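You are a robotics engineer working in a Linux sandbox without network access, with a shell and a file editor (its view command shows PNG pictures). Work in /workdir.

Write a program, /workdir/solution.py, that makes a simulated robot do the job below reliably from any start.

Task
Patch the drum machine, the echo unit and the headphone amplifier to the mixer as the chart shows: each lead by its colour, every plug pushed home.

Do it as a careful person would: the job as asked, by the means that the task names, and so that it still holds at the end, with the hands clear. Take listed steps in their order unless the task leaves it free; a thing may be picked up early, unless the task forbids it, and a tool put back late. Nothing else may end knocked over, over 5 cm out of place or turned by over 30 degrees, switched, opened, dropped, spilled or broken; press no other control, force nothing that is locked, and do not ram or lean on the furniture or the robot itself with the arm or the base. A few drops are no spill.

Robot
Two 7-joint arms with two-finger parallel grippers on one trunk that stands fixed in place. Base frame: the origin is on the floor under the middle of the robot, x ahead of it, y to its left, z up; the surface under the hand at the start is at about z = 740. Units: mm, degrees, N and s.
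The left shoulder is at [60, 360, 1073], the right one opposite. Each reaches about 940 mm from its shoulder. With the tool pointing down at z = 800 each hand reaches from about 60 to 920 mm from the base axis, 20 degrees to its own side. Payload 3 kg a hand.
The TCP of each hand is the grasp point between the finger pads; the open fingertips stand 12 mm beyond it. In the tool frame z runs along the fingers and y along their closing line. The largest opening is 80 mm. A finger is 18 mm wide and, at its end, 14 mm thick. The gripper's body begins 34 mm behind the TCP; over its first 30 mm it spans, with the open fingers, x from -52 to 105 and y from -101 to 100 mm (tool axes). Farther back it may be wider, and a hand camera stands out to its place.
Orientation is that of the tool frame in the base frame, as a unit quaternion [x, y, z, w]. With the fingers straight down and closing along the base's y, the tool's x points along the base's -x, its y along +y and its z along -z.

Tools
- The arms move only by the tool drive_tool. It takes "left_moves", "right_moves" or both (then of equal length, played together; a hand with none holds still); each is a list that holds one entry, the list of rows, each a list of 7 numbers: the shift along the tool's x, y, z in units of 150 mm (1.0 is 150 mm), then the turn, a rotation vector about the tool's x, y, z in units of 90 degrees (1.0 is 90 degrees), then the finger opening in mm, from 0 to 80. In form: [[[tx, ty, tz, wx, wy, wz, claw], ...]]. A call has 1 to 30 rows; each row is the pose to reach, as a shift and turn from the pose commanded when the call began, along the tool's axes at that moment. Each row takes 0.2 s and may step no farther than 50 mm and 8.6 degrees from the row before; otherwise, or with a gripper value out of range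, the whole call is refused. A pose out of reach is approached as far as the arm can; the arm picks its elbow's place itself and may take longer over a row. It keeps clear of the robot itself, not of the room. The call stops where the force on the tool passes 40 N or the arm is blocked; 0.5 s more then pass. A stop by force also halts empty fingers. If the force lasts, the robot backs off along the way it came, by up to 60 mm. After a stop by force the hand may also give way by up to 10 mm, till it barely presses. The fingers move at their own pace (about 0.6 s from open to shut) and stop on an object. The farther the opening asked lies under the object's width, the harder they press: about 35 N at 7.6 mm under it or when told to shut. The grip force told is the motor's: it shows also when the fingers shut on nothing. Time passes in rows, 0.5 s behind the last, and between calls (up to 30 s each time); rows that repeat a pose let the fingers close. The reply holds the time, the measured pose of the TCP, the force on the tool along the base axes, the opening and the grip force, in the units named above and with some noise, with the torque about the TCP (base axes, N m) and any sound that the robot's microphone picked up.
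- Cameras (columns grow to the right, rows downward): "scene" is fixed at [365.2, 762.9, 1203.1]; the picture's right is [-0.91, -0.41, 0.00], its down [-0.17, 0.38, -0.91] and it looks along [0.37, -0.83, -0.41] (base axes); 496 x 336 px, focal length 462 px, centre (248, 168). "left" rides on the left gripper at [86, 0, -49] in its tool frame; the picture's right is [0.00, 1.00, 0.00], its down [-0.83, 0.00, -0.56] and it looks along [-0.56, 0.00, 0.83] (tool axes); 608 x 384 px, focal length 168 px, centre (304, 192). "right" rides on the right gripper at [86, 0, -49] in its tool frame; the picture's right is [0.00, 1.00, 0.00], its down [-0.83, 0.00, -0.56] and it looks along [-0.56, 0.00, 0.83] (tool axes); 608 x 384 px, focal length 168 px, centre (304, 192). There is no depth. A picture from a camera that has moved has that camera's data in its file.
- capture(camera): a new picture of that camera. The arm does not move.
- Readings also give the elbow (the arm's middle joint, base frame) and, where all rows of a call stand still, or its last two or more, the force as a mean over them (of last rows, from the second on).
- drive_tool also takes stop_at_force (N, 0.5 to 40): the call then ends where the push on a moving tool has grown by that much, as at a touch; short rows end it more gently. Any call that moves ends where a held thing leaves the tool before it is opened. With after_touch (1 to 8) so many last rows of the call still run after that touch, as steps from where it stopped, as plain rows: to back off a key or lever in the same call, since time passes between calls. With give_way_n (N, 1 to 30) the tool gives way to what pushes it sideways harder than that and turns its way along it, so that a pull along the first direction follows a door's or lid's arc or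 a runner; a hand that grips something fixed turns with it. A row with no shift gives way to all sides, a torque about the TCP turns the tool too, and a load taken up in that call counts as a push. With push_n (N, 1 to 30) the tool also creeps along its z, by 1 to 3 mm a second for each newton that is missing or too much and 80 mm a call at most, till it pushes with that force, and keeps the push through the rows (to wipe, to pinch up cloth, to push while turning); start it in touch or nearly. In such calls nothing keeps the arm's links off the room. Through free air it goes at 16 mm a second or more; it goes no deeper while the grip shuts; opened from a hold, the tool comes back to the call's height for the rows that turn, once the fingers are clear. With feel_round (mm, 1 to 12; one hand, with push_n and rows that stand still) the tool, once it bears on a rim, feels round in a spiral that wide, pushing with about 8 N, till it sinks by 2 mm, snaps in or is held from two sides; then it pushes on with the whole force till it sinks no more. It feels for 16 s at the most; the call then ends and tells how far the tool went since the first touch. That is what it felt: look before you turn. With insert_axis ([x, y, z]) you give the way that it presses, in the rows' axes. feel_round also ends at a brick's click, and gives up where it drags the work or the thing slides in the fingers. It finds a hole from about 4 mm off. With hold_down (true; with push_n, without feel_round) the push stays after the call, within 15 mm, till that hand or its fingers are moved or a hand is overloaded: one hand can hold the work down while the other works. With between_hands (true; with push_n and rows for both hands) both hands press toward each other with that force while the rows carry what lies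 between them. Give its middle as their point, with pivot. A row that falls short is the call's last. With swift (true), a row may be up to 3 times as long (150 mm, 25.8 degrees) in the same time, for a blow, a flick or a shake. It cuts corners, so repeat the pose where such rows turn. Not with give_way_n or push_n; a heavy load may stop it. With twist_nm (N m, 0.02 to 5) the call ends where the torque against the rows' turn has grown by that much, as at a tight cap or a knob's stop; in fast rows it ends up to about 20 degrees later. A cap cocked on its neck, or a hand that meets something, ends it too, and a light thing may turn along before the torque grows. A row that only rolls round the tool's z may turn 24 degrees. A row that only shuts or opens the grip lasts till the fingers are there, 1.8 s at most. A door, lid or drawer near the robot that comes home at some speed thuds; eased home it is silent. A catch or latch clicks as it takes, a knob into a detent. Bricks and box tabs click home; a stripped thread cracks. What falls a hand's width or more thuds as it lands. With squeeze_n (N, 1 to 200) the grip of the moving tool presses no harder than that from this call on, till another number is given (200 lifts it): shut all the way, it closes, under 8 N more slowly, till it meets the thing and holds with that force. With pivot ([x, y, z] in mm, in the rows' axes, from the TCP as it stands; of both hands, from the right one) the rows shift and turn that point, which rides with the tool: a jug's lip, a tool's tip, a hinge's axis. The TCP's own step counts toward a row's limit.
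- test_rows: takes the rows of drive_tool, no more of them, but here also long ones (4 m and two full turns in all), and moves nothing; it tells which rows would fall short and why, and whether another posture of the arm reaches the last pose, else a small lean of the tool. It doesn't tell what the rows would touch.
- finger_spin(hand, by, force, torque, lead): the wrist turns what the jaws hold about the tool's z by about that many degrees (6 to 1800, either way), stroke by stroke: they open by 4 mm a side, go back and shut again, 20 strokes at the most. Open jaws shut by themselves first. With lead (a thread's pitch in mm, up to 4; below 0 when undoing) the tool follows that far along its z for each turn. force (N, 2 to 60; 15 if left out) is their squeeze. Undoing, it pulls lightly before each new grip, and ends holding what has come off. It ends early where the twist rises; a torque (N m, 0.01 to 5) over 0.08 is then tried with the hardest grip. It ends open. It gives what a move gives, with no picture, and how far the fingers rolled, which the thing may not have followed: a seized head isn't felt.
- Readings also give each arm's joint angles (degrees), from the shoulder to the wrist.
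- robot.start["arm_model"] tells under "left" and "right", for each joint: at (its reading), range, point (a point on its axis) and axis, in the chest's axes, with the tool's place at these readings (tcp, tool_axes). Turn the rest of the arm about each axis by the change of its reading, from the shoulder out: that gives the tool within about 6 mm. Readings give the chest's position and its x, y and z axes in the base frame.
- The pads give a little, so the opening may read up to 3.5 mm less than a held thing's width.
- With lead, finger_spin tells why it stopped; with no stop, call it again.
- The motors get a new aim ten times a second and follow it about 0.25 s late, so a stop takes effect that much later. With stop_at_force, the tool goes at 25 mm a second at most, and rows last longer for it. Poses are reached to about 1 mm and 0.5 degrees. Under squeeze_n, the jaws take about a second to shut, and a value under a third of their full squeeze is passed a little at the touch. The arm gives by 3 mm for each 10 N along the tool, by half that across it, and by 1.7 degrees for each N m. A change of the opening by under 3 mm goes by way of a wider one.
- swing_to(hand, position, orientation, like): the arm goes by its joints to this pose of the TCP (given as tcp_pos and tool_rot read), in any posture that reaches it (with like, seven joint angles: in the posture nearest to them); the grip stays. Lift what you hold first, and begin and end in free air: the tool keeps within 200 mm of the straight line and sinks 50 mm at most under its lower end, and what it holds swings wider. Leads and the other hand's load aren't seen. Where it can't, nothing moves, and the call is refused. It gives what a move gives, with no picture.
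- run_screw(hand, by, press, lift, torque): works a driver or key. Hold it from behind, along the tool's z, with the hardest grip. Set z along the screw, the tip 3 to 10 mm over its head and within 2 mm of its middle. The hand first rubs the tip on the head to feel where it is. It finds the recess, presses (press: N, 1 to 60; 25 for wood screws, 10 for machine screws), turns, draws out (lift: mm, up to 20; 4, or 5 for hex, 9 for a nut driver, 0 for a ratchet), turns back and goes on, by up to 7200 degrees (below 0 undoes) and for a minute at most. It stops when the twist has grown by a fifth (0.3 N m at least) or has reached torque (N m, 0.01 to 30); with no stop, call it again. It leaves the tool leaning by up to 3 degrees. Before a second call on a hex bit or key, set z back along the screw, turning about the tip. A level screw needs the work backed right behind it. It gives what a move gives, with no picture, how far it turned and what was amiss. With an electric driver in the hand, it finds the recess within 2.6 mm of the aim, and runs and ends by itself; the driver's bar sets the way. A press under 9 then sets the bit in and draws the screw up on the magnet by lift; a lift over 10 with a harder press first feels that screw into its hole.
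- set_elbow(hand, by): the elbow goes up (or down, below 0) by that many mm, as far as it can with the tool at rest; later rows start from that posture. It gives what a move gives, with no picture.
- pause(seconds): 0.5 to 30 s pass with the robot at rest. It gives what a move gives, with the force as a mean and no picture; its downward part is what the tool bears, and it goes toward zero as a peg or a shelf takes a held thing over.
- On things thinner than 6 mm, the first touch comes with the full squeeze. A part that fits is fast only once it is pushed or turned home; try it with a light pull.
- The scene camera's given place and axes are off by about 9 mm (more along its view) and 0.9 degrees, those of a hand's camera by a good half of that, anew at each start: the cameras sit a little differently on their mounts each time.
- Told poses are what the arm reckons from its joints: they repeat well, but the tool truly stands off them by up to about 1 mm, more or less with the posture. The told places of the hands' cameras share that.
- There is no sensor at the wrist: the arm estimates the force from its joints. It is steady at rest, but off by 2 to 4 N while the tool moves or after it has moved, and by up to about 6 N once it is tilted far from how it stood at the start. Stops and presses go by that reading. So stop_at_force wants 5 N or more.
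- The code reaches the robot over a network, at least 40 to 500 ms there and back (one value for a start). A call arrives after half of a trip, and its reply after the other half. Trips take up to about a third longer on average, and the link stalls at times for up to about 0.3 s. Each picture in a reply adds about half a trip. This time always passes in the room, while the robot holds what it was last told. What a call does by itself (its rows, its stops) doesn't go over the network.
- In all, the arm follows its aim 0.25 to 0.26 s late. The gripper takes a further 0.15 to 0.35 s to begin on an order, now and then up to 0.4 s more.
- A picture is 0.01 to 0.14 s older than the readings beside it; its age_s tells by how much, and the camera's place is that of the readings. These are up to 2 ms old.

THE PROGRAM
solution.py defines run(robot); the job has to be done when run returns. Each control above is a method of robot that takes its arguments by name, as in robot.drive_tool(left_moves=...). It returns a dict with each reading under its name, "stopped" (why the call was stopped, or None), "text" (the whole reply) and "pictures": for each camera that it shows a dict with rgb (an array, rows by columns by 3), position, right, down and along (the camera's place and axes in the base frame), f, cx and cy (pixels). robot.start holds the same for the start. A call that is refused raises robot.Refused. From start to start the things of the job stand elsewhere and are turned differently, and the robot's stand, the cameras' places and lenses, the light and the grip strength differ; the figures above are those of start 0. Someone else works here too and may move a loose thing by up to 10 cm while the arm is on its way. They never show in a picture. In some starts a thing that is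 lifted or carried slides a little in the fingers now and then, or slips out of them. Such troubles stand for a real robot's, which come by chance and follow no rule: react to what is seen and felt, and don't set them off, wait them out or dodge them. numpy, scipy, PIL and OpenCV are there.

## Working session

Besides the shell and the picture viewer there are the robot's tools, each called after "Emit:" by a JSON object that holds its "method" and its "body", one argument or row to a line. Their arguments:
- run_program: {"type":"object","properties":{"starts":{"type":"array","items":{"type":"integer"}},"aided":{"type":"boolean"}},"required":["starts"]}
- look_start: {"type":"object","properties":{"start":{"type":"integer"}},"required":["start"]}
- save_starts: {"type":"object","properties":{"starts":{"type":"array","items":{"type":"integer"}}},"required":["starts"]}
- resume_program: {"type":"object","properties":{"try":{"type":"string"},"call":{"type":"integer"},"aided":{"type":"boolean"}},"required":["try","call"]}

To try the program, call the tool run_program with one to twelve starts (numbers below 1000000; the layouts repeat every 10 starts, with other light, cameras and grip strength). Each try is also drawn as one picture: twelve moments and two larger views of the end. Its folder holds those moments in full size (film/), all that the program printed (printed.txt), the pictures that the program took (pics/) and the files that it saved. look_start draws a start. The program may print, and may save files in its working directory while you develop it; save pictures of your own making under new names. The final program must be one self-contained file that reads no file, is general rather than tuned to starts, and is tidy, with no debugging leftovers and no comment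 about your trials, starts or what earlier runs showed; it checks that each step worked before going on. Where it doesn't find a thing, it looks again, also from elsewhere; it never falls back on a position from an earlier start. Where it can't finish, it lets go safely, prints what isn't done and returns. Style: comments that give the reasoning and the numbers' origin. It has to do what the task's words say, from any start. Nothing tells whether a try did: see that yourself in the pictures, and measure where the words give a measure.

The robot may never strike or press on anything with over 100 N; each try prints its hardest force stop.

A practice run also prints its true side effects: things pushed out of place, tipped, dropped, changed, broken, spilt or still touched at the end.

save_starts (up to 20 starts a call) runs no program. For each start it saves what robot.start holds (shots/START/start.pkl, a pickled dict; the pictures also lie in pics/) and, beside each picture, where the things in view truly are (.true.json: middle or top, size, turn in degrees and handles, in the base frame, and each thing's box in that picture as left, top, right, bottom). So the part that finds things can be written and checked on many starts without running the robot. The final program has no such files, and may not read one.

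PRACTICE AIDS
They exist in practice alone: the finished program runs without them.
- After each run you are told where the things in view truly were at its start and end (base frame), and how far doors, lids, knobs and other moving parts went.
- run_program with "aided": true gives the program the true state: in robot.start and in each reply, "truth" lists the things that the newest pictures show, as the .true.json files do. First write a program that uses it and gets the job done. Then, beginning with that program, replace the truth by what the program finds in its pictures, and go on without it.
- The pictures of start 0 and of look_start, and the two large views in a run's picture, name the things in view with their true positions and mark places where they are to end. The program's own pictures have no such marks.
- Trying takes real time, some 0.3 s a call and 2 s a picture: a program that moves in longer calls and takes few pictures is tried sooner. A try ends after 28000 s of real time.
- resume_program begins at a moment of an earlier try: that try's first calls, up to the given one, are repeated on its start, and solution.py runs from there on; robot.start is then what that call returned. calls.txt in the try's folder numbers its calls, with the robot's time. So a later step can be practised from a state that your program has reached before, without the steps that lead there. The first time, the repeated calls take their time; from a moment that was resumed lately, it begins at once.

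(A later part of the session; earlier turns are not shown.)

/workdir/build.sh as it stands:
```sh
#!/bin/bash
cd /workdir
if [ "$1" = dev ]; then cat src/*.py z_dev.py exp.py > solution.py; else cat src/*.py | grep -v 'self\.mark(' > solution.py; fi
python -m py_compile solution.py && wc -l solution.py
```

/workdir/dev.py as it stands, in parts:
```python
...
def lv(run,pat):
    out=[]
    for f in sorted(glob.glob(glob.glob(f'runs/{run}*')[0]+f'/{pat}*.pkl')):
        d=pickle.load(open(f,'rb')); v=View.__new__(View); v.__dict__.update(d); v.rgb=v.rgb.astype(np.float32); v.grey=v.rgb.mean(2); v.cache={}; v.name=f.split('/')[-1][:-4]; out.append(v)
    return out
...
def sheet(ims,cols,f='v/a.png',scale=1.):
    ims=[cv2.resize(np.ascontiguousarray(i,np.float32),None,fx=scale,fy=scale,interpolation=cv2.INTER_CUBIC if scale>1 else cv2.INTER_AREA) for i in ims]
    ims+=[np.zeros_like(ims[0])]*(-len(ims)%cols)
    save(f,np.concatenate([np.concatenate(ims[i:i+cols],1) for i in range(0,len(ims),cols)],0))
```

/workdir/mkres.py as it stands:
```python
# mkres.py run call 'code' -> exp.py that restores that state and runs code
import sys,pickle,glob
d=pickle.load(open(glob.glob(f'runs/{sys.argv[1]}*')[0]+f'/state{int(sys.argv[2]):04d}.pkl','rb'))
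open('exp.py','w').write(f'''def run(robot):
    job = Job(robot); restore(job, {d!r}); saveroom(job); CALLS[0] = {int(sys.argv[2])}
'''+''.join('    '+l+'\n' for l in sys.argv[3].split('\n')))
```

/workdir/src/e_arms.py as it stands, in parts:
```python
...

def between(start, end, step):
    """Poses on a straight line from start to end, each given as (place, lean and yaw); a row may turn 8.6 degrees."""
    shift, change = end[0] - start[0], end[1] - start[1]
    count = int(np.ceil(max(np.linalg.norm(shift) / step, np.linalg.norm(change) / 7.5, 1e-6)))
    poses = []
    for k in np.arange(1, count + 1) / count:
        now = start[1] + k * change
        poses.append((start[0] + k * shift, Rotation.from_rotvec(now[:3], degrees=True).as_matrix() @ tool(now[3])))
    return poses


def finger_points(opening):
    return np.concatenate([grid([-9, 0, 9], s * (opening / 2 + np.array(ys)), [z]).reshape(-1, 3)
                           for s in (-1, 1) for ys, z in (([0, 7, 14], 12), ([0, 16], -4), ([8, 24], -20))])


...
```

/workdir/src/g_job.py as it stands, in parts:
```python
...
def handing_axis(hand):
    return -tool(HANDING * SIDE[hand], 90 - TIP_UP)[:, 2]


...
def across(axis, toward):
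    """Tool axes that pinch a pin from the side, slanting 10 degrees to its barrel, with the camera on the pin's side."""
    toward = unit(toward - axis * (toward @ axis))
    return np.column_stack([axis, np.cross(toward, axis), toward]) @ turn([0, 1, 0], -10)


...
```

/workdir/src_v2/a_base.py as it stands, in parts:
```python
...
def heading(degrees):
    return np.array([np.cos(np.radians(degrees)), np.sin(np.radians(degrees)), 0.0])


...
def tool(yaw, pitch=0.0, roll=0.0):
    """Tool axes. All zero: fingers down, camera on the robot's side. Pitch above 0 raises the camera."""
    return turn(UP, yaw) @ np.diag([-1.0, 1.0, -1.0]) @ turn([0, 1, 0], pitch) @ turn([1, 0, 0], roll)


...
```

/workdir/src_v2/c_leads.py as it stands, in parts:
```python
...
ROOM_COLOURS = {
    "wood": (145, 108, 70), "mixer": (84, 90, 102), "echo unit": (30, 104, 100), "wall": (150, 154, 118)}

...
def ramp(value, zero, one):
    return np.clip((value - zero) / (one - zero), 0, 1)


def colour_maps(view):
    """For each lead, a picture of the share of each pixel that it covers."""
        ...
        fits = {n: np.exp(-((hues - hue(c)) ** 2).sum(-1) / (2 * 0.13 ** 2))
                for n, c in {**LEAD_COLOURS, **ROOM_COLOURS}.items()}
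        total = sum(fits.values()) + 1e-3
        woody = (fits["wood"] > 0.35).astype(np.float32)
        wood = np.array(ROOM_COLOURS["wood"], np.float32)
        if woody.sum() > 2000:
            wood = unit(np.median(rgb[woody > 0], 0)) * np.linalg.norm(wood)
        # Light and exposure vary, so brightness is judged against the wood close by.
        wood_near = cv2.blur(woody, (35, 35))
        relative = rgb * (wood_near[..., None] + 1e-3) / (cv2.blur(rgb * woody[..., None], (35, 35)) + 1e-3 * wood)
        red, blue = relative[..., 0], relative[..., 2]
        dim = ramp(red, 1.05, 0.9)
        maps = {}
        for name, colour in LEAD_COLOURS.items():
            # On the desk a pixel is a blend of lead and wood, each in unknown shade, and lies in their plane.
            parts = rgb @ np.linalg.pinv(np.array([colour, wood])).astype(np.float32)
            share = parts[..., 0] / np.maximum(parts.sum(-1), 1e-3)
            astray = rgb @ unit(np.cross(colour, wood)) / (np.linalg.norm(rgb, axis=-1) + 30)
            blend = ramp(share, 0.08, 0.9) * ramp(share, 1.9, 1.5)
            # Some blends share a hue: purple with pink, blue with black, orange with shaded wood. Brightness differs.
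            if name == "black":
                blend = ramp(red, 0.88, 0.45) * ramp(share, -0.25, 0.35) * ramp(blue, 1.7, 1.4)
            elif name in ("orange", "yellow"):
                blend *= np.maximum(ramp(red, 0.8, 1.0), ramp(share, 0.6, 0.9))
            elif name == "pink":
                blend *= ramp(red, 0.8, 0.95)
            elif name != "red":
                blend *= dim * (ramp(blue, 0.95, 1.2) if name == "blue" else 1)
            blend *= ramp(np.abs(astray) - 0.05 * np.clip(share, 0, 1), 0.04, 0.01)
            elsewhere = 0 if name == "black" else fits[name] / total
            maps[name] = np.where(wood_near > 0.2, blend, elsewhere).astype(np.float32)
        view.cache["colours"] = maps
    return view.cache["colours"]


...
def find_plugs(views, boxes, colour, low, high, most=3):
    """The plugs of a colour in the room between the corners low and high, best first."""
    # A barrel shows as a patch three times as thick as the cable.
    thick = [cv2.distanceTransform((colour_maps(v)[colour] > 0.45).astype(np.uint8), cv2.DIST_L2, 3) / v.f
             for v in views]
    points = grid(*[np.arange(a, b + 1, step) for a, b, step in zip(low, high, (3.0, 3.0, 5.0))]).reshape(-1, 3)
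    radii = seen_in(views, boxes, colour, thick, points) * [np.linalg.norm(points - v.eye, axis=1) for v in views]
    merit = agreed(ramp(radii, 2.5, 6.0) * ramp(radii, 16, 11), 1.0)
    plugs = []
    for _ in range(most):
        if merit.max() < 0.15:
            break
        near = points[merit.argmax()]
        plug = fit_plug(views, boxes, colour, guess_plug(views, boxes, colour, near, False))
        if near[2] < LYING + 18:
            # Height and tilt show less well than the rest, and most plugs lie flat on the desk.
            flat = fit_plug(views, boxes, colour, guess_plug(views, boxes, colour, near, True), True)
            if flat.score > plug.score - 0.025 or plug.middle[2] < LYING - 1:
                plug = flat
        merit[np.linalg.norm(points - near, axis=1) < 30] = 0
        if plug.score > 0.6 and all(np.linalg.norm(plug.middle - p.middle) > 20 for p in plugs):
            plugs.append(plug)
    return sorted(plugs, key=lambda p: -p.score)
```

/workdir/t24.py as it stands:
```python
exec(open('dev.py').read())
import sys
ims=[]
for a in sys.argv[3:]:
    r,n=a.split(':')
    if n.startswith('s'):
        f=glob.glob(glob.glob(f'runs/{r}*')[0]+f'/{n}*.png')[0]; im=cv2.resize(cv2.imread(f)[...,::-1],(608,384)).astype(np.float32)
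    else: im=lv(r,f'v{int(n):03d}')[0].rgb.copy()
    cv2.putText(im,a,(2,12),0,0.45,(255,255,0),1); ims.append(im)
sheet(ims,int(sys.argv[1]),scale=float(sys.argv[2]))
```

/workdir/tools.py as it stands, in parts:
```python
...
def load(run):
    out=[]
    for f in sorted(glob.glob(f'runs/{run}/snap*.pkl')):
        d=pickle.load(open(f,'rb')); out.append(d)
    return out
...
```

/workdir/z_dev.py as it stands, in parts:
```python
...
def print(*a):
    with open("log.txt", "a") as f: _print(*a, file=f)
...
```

View /workdir/v/a.png

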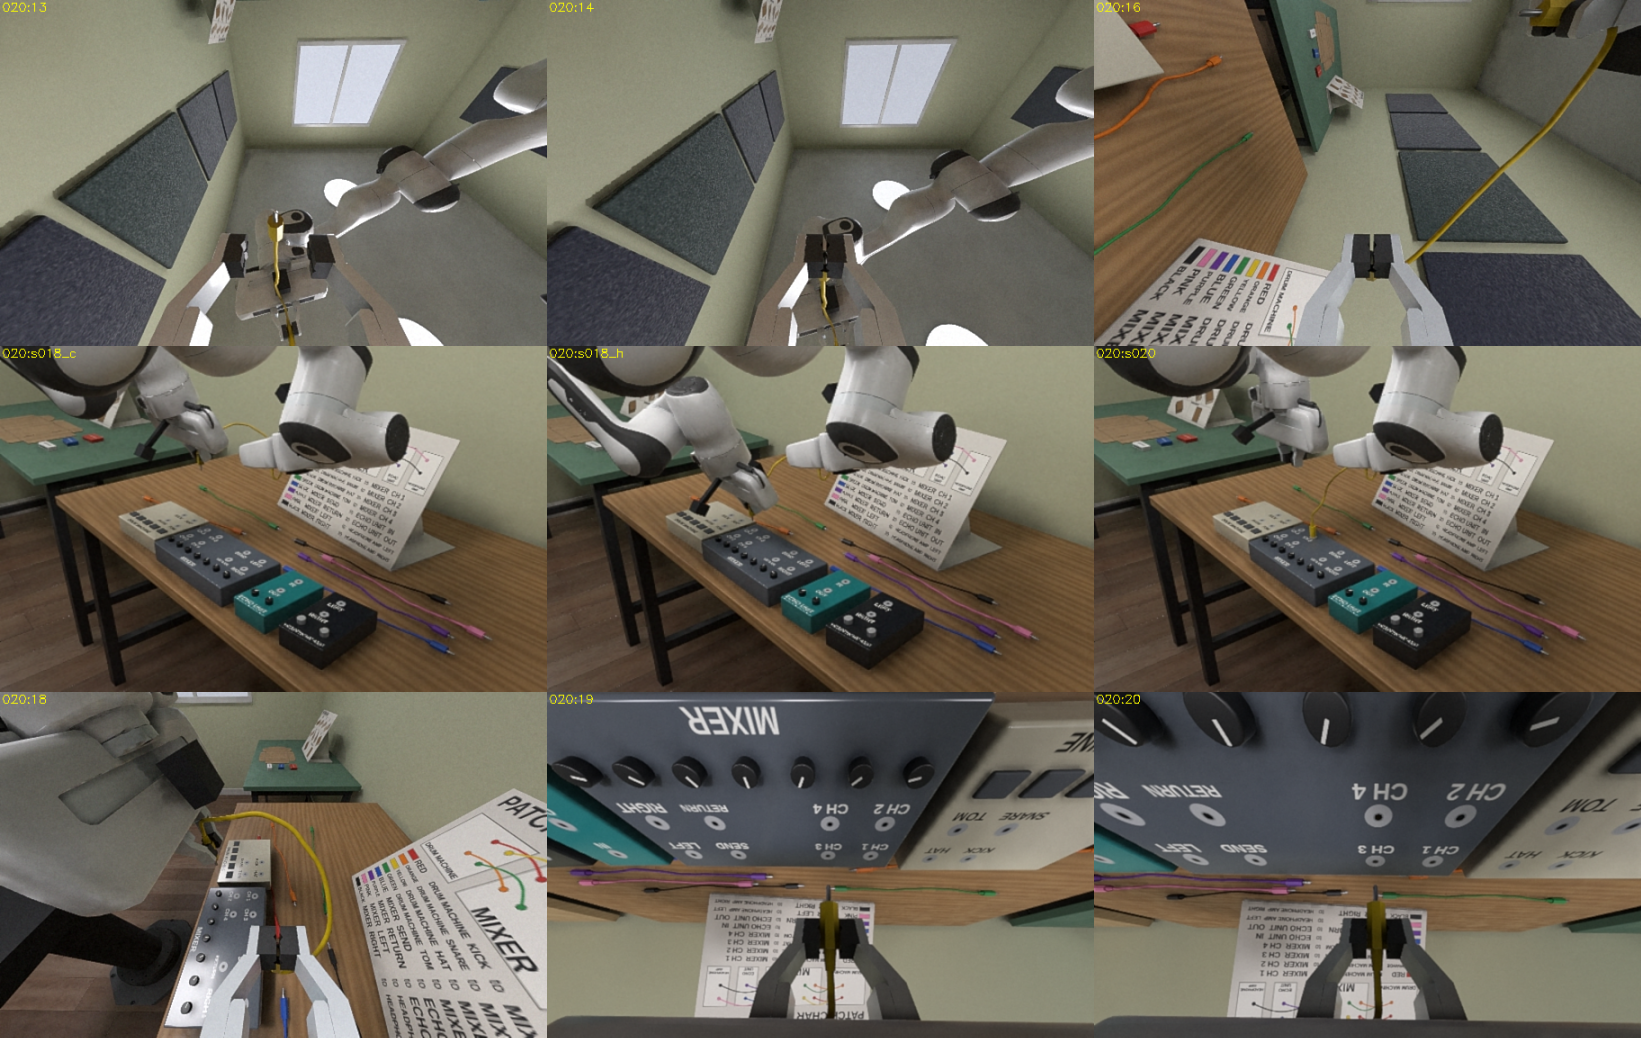

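```bash
cd /workdir && python - <<'E'
p='src/e_arms.py'; s=open(p).read()
a=s.index("def between("); b=s.index("def finger_points(")
s=s[:a]+'''def between(start, end, step):
    """Poses on a straight line from start to end, each given as (place, lean and yaw); a row may turn 8.6 degrees."""
    def turns(count):
        now = np.linspace(start[1], end[1], count + 1)
        return Rotation.from_rotvec(now[:, :3], degrees=True) * Rotation.from_matrix([tool(yaw) for yaw in now[:, 3]])

    fine = turns(20)
    angle = 20 * np.degrees((fine[:-1].inv() * fine[1:]).magnitude().max())
    count = int(np.ceil(max(np.linalg.norm(end[0] - start[0]) / step, angle / 8, 1e-6)))
    return list(zip(np.linspace(start[0], end[0], count + 1), turns(count).as_matrix()))[1:]


'''+s[b:]
open(p,'w').write(s)
E
python mkres.py 017_start11 25 'global MARKS, SCENES
MARKS="trouble behind retaken".split(); SCENES="trouble hover left behind retaken".split()
for c in "yellow", "black":
    try:
        job.plug_one(c, False)
    except Trouble as t:
        print(t); job.mark("trouble", *HANDS); job.recover(c)
    job.park(*HANDS)
print("done")' ; ./build.sh dev
```

```text
1604 solution.py
```

Emit:
{"method": "resume_program", "body": {
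  "try": "017_start11",
  "call": 25
}}

```text
start 11: the program ran to its end; ended at 307 s after 162 calls; force stops 0; side effects: none; picture: runs/021_start11/film.png
truly, at the start (base frame, mm): red patch lead middle [708.0, 91.0, 743.0]; red jack plug middle [673.0, 257.0, 747.0], turned 104.0 degrees; red jack plug middle [742.0, -74.0, 746.0], turned 22.0 degrees; orange patch lead middle [751.0, 181.0, 743.0]; orange jack plug middle [721.0, 347.0, 746.0], turned -171.0 degrees; orange jack plug middle [781.0, 15.0, 746.0], turned 30.0 degrees; yellow patch lead middle [791.0, 172.0, 743.0]; yellow jack plug middle [759.0, 337.0, 746.0], turned -170.0 degrees; yellow jack plug middle [823.0, 6.0, 746.0], turned 12.0 degrees; green patch lead middle [870.0, 151.0, 743.0]; green jack plug middle [878.0, 320.0, 746.0], turned -179.0 degrees; green jack plug middle [862.0, -18.0, 746.0], turned 177.0 degrees; blue patch lead middle [757.0, -365.0, 743.0]; blue jack plug middle [749.0, -197.0, 746.0], turned 2.0 degrees; blue jack plug middle [765.0, -534.0, 746.0], turned -19.0 degrees; purple patch lead middle [805.0, -344.0, 743.0]
truly, at the end (base frame, mm): red patch lead middle [708.0, 91.0, 743.0]; red jack plug middle [742.0, -74.0, 746.0], turned 22.0 degrees; orange patch lead middle [751.0, 181.0, 743.0]; orange jack plug middle [721.0, 347.0, 746.0], turned -171.0 degrees; orange jack plug middle [781.0, 15.0, 746.0], turned 30.0 degrees; yellow patch lead middle [726.0, -157.0, 804.0]; yellow jack plug middle [685.0, -50.0, 801.0], turned -90.0 degrees; yellow jack plug middle [779.0, -209.0, 746.0], turned 167.0 degrees; green patch lead middle [870.0, 151.0, 743.0]; green jack plug middle [862.0, -18.0, 746.0], turned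 177.0 degrees; blue patch lead middle [757.0, -365.0, 743.0]; blue jack plug middle [749.0, -197.0, 746.0], turned 39.0 degrees; blue jack plug middle [765.0, -534.0, 746.0], turned 147.0 degrees; purple patch lead middle [805.0, -344.0, 743.0]; purple jack plug middle [810.0, -174.0, 746.0], turned 166.0 degrees; purple jack plug middle [801.0, -513.0, 746.0], turned 48.0 degrees
```

```bash
cd /workdir && cut -c1-130 runs/021*/log.txt | grep -v '^  \[v'; ls runs/021*/s*.png | xargs -n1 basename | tr '\n' ' '
```

```text
== yellow HAT wide=False t=30 c=25 v=0
  plugs [759.6 334.5 746. ] b101 z0.00 s0.96; [822.    7.9 746. ] b-79 z0.00 s0.96; plans 0.6 [759.6 334.5 753.5] [  0.  -0.   0. 
  note spares (1.5,) [760.5 333.7 746. ] 0.9342220424604197 [760.5 333.7 753.5]
  plugs [ 723.1   48.7 1081.9] b-105 z-1.00 s0.95; plans t=107 c=76
  aim left ('mixer', 'CH 3')
  push [0.2 0.4 6.2] [2.4, 2.3, 0.5] stop  t=135 c=93
  push [-0.5  1.8  0.9] [0.7, 1.3, 0.3] stop SNAP t=145 c=94
  push [-0.3  1.6  0.9] [1.5, 0.8, 0.4] stop  t=147 c=95
the right hand fell short of [ 657. -120. 1041.]
  swing left [-14.   19.7  -0.2  97.9  -0.1  62.6 -14.3] None
  lay_down right yellow
The right hand was held up on its way clear: the right hand fell short of [ 779. -171.  788.]
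  ! thud 177.0 112
  swing right [-13.4  19.6  -1.1  98.    0.3  62.5 -14.7] None
== black RIGHT wide=False t=190 c=117 v=16
  plugs [ 881.4 -452.8  746. ] b-84 z0.00 s0.86; plans 5.1 [ 879.9 -449.8  758. ] [-28. -11.   0. 105.]; t=199 c=125
  note spares (1.5,) [ 881.9 -452.8  746. ] 0.9232894952918155 [ 880.3 -449.8  758. ]
  plugs plans t=266 c=168
  plugs plans t=274 c=173
the hanging black plug is not in sight
  swing left [-14.2  19.7  -0.1  98.1   0.1  62.4 -14.1] None
  lay_down right black
done
s008_behind.png s010_retaken.png s012_hover.png s014_left.png s016_trouble.png s024_behind.png s026_retaken.png s032_trouble.png 
```

```bash
cd /workdir
python t24.py 3 0.9 021:15 021:16 021:s016 021:27 021:28 021:s032; grep 'trouble' runs/021*/log.txt | cut -c1-150; python - <<'E'
import os; os.chdir('/workdir')
exec(open('dev.py').read())
for v in lv('021','v01[56]'):
    print(v.name,v.tcp,v.tool[:,2],v.tool[:,0],v.told[v.hand+'_joint angles'],v.told[v.hand+'_elbow'])
print(across(handing_axis('left'),heading(0)).T)
print(pickle.load(open('shots/0/start.pkl','rb'))['arm_model']['right']['range'])
E
sed -n 96,104p runs/021_start11/calls.txt | tr '\n' ';'
```

```text
  [v015_l_trouble t=163 c=103 w=20.3 F=[1.4, -1.2, 0.0] M=[0.08, -0.21, -0.03] q3=46.3]
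  [v016_r_trouble t=163 c=103 w=2.6 F=[-0.9, -7.9, 2.9] M=[0.27, 0.17, 0.65] q3=-87.3]
  [v031_l_trouble t=274 c=173 w=79.8 F=[0.9, -1.6, -1.9] M=[-0.23, 0.02, -0.04] q3=33.7]
  [v032_r_trouble t=274 c=173 w=11.4 F=[-0.5, -4.0, 3.9] M=[-0.22, -0.31, -0.19] q3=22.7]
v015_l_trouble [ 686.9    8.4 1103. ] [-0.2  -0.96 -0.18] [-0.04 -0.17  0.98] [-20.3, 39.7, 46.3, 89.8, 58.9, 66.3, 65.6] [311.1, 389.0, 1279.9]
v016_r_trouble [ 658.6 -120.2 1043.4] [ 1.   -0.01 -0.07] [-0.01 -1.    0.08] [105.2, 98.4, -87.3, 117.1, 163.1, 12.5, -159.3] [58.1, -37.0, 1023.2]
[[-0.03 -0.98  0.21]
 [-0.   -0.21 -0.98]
 [ 1.   -0.03  0.01]]
[[-164.0, 164.0], [-99.0, 99.0], [-164.0, 164.0], [6.0, 174.0], [-164.0, 164.0], [-33.0, 179.0], [-209.0, 119.0]]
96 148.2 s drive_tool;97 149.4 s drive_tool;98 150.9 s drive_tool;99 151.0 s capture;100 154.4 s drive_tool;101 159.7 s drive_tool;102 162.6 s drive_tool;103 163.3 s drive_tool;104 163.4 s capture;
```

View /workdir/v/a.png

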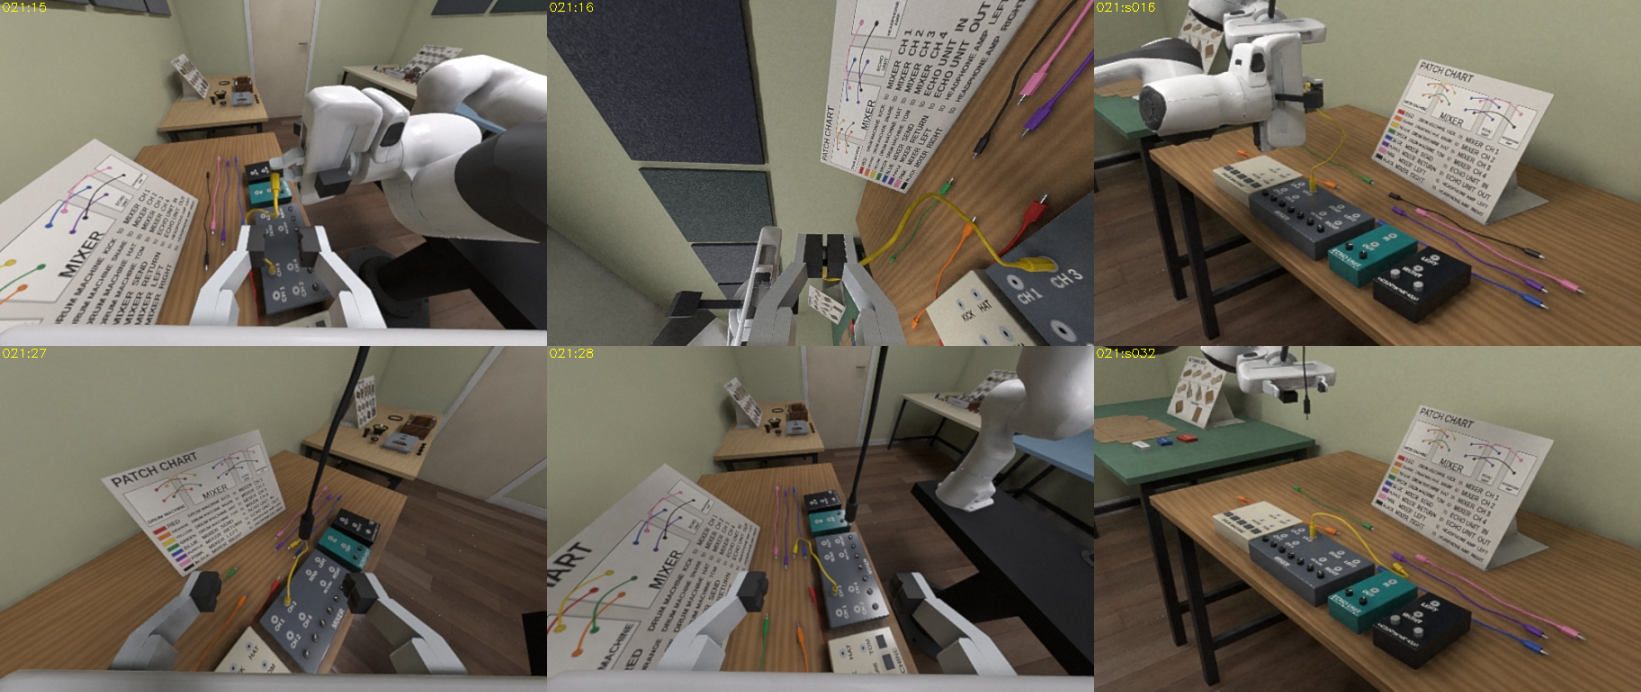

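```bash
cd /workdir
cat > t30.py <<'E'
exec(open('dev.py').read())
C=[('017_start11',131,'black'),('017_start11',132,'black'),('017_start14',172,'black'),('017_start18',218,'black'),('017_start12',50,'green'),('017_start14',28,'yellow'),('021',27,'black'),('021',28,'black')]
a=[];b=[]
for r,n,c in C:
    v=lv(r,f'v{n:03d}')[0]; w=np.s_[140:260,270:370]
    a.append((v.rgb/v.white)[w]); b.append(np.repeat(colour_maps(v)[c][w][...,None],3,2)*255)
sheet(a+b,8,scale=2)
E
python t30.py
```

```text
(no output)
```

View /workdir/v/a.png

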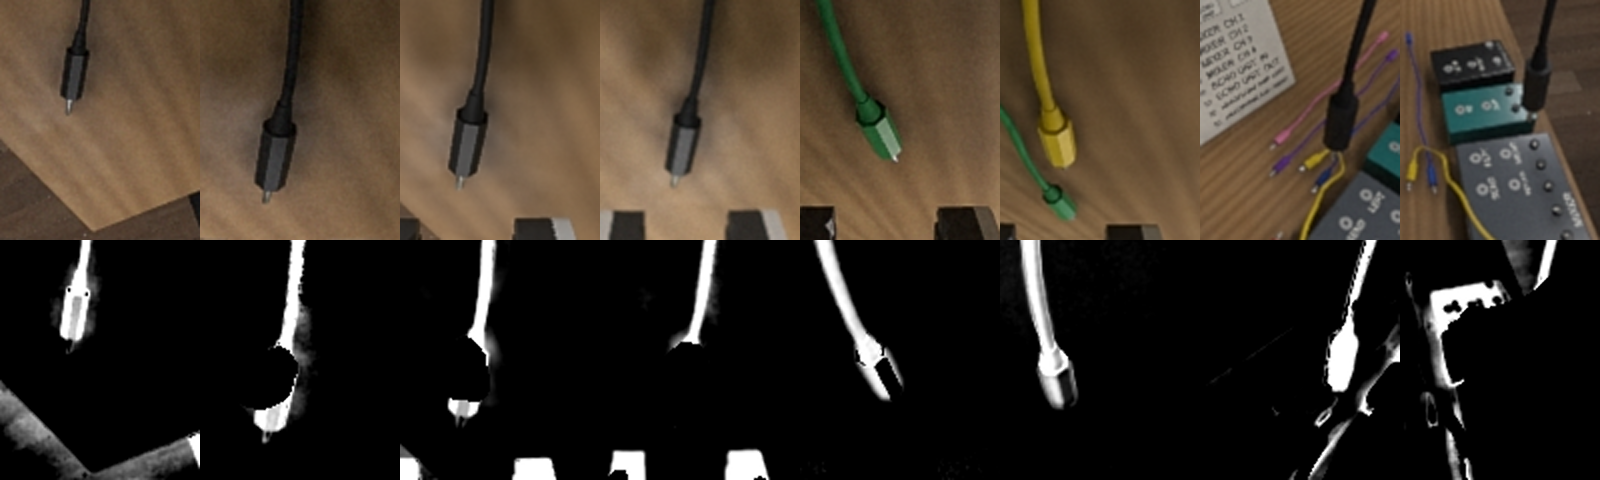

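```bash
cd /workdir && python - <<'E'
p='src/c_leads.py'; s=open(p).read()
s=s.replace('''    "wood": (145, 108, 70), "mixer": (84, 90, 102), "echo unit": (30, 104, 100), "wall": (150, 154, 118)}''',
'''    "wood": (145, 108, 70), "glossy wood": (150, 126, 106), "mixer": (84, 90, 102), "echo unit": (30, 104, 100),
    "wall": (150, 154, 118)}''')
s=s.replace('''        wood_near = cv2.blur(woody, (35, 35))
''','''        woody = np.maximum(woody, fits["glossy wood"] > 0.7)
        wood_near = cv2.blur(woody, (35, 35))
''')
s=s.replace('''        dim = ramp(red, 1.05, 0.9)
''','''        dim = ramp(red, 1.05, 0.9)
        tone, saturation, _ = cv2.split(cv2.cvtColor(rgb, cv2.COLOR_RGB2HSV))
        shine = ramp(saturation, 0.22, 0.32) * ramp(relative.max(-1), 1.05, 1.25)
''')
s=s.replace('''            elsewhere = 0 if name == "black" else fits[name] / total
''','''            if name not in ("black", "orange"):
                # A facet that mirrors a lamp pales, but keeps its place on the colour wheel. Orange shares the wood's.
                own = cv2.cvtColor(np.float32([[colour]]), cv2.COLOR_RGB2HSV)[0, 0, 0]
                blend = np.maximum(blend, shine * ramp(np.abs((tone - own + 180) % 360 - 180), 14, 7))
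            elsewhere = 0 if name == "black" else fits[name] / total
''')
s=s.replace("if plug.score > 0.6 and all","if plug.score > 0.7 and all")
open(p,'w').write(s)
E
python t30.py; cat t18.py | head -30
```

```text
exec(open('dev.py').read())
import re,os,sys
def takes(run):
    d=glob.glob(f'runs/{run}*')[0]; f=d+'/log.txt' if os.path.exists(d+'/log.txt') else d+'/printed.txt'
    C=[(int(m[2]),m[1]) for m in re.finditer(r'== (\w+) .* v=(\d+)',open(f).read())]
    V=lv(run,'v*take')
    for a,b in zip(V[::2],V[1::2]):
        n=int(a.name[1:4]); yield [c for k,c in C if k<n][-1],[a,b]
def beside(views,boxes,plug):
    across=unit(np.cross(UP,plug.axis))
    spots=plug.at(np.linspace(-9,9,4))[:,None]+np.multiply.outer([s*y for s in (-1,1) for y in (8.5,10.5,13,16,19,22,25)],across)
    spots[...,2]=DESK+3
    ims=[np.max(list(colour_maps(v).values()),0) for v in views]
    return agreed(seen_in(views,boxes,None,ims,spots),0.01)
if __name__=='__main__':
  for run in sys.argv[1:]:
    R=lroom(run); o=[]
    for c,V in list(takes(run))[:16]:
        p=V[1].tcp+45*V[1].tool[:,2]
        P=find_plugs(V,R.boxes,c,np.maximum(p-[18,18,10],[0,-9e9,LYING]),p+[18,18,10])
        if not P: o.append(c[:3]+' -'); continue
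        b=beside(V,R.boxes,P[0]); o.append(f'{V[0].name[1:4]}{c[:3]} {np.sort(b,0)[-2:].mean(0).max():.2f}')
    print(run,' | '.join(o))
```

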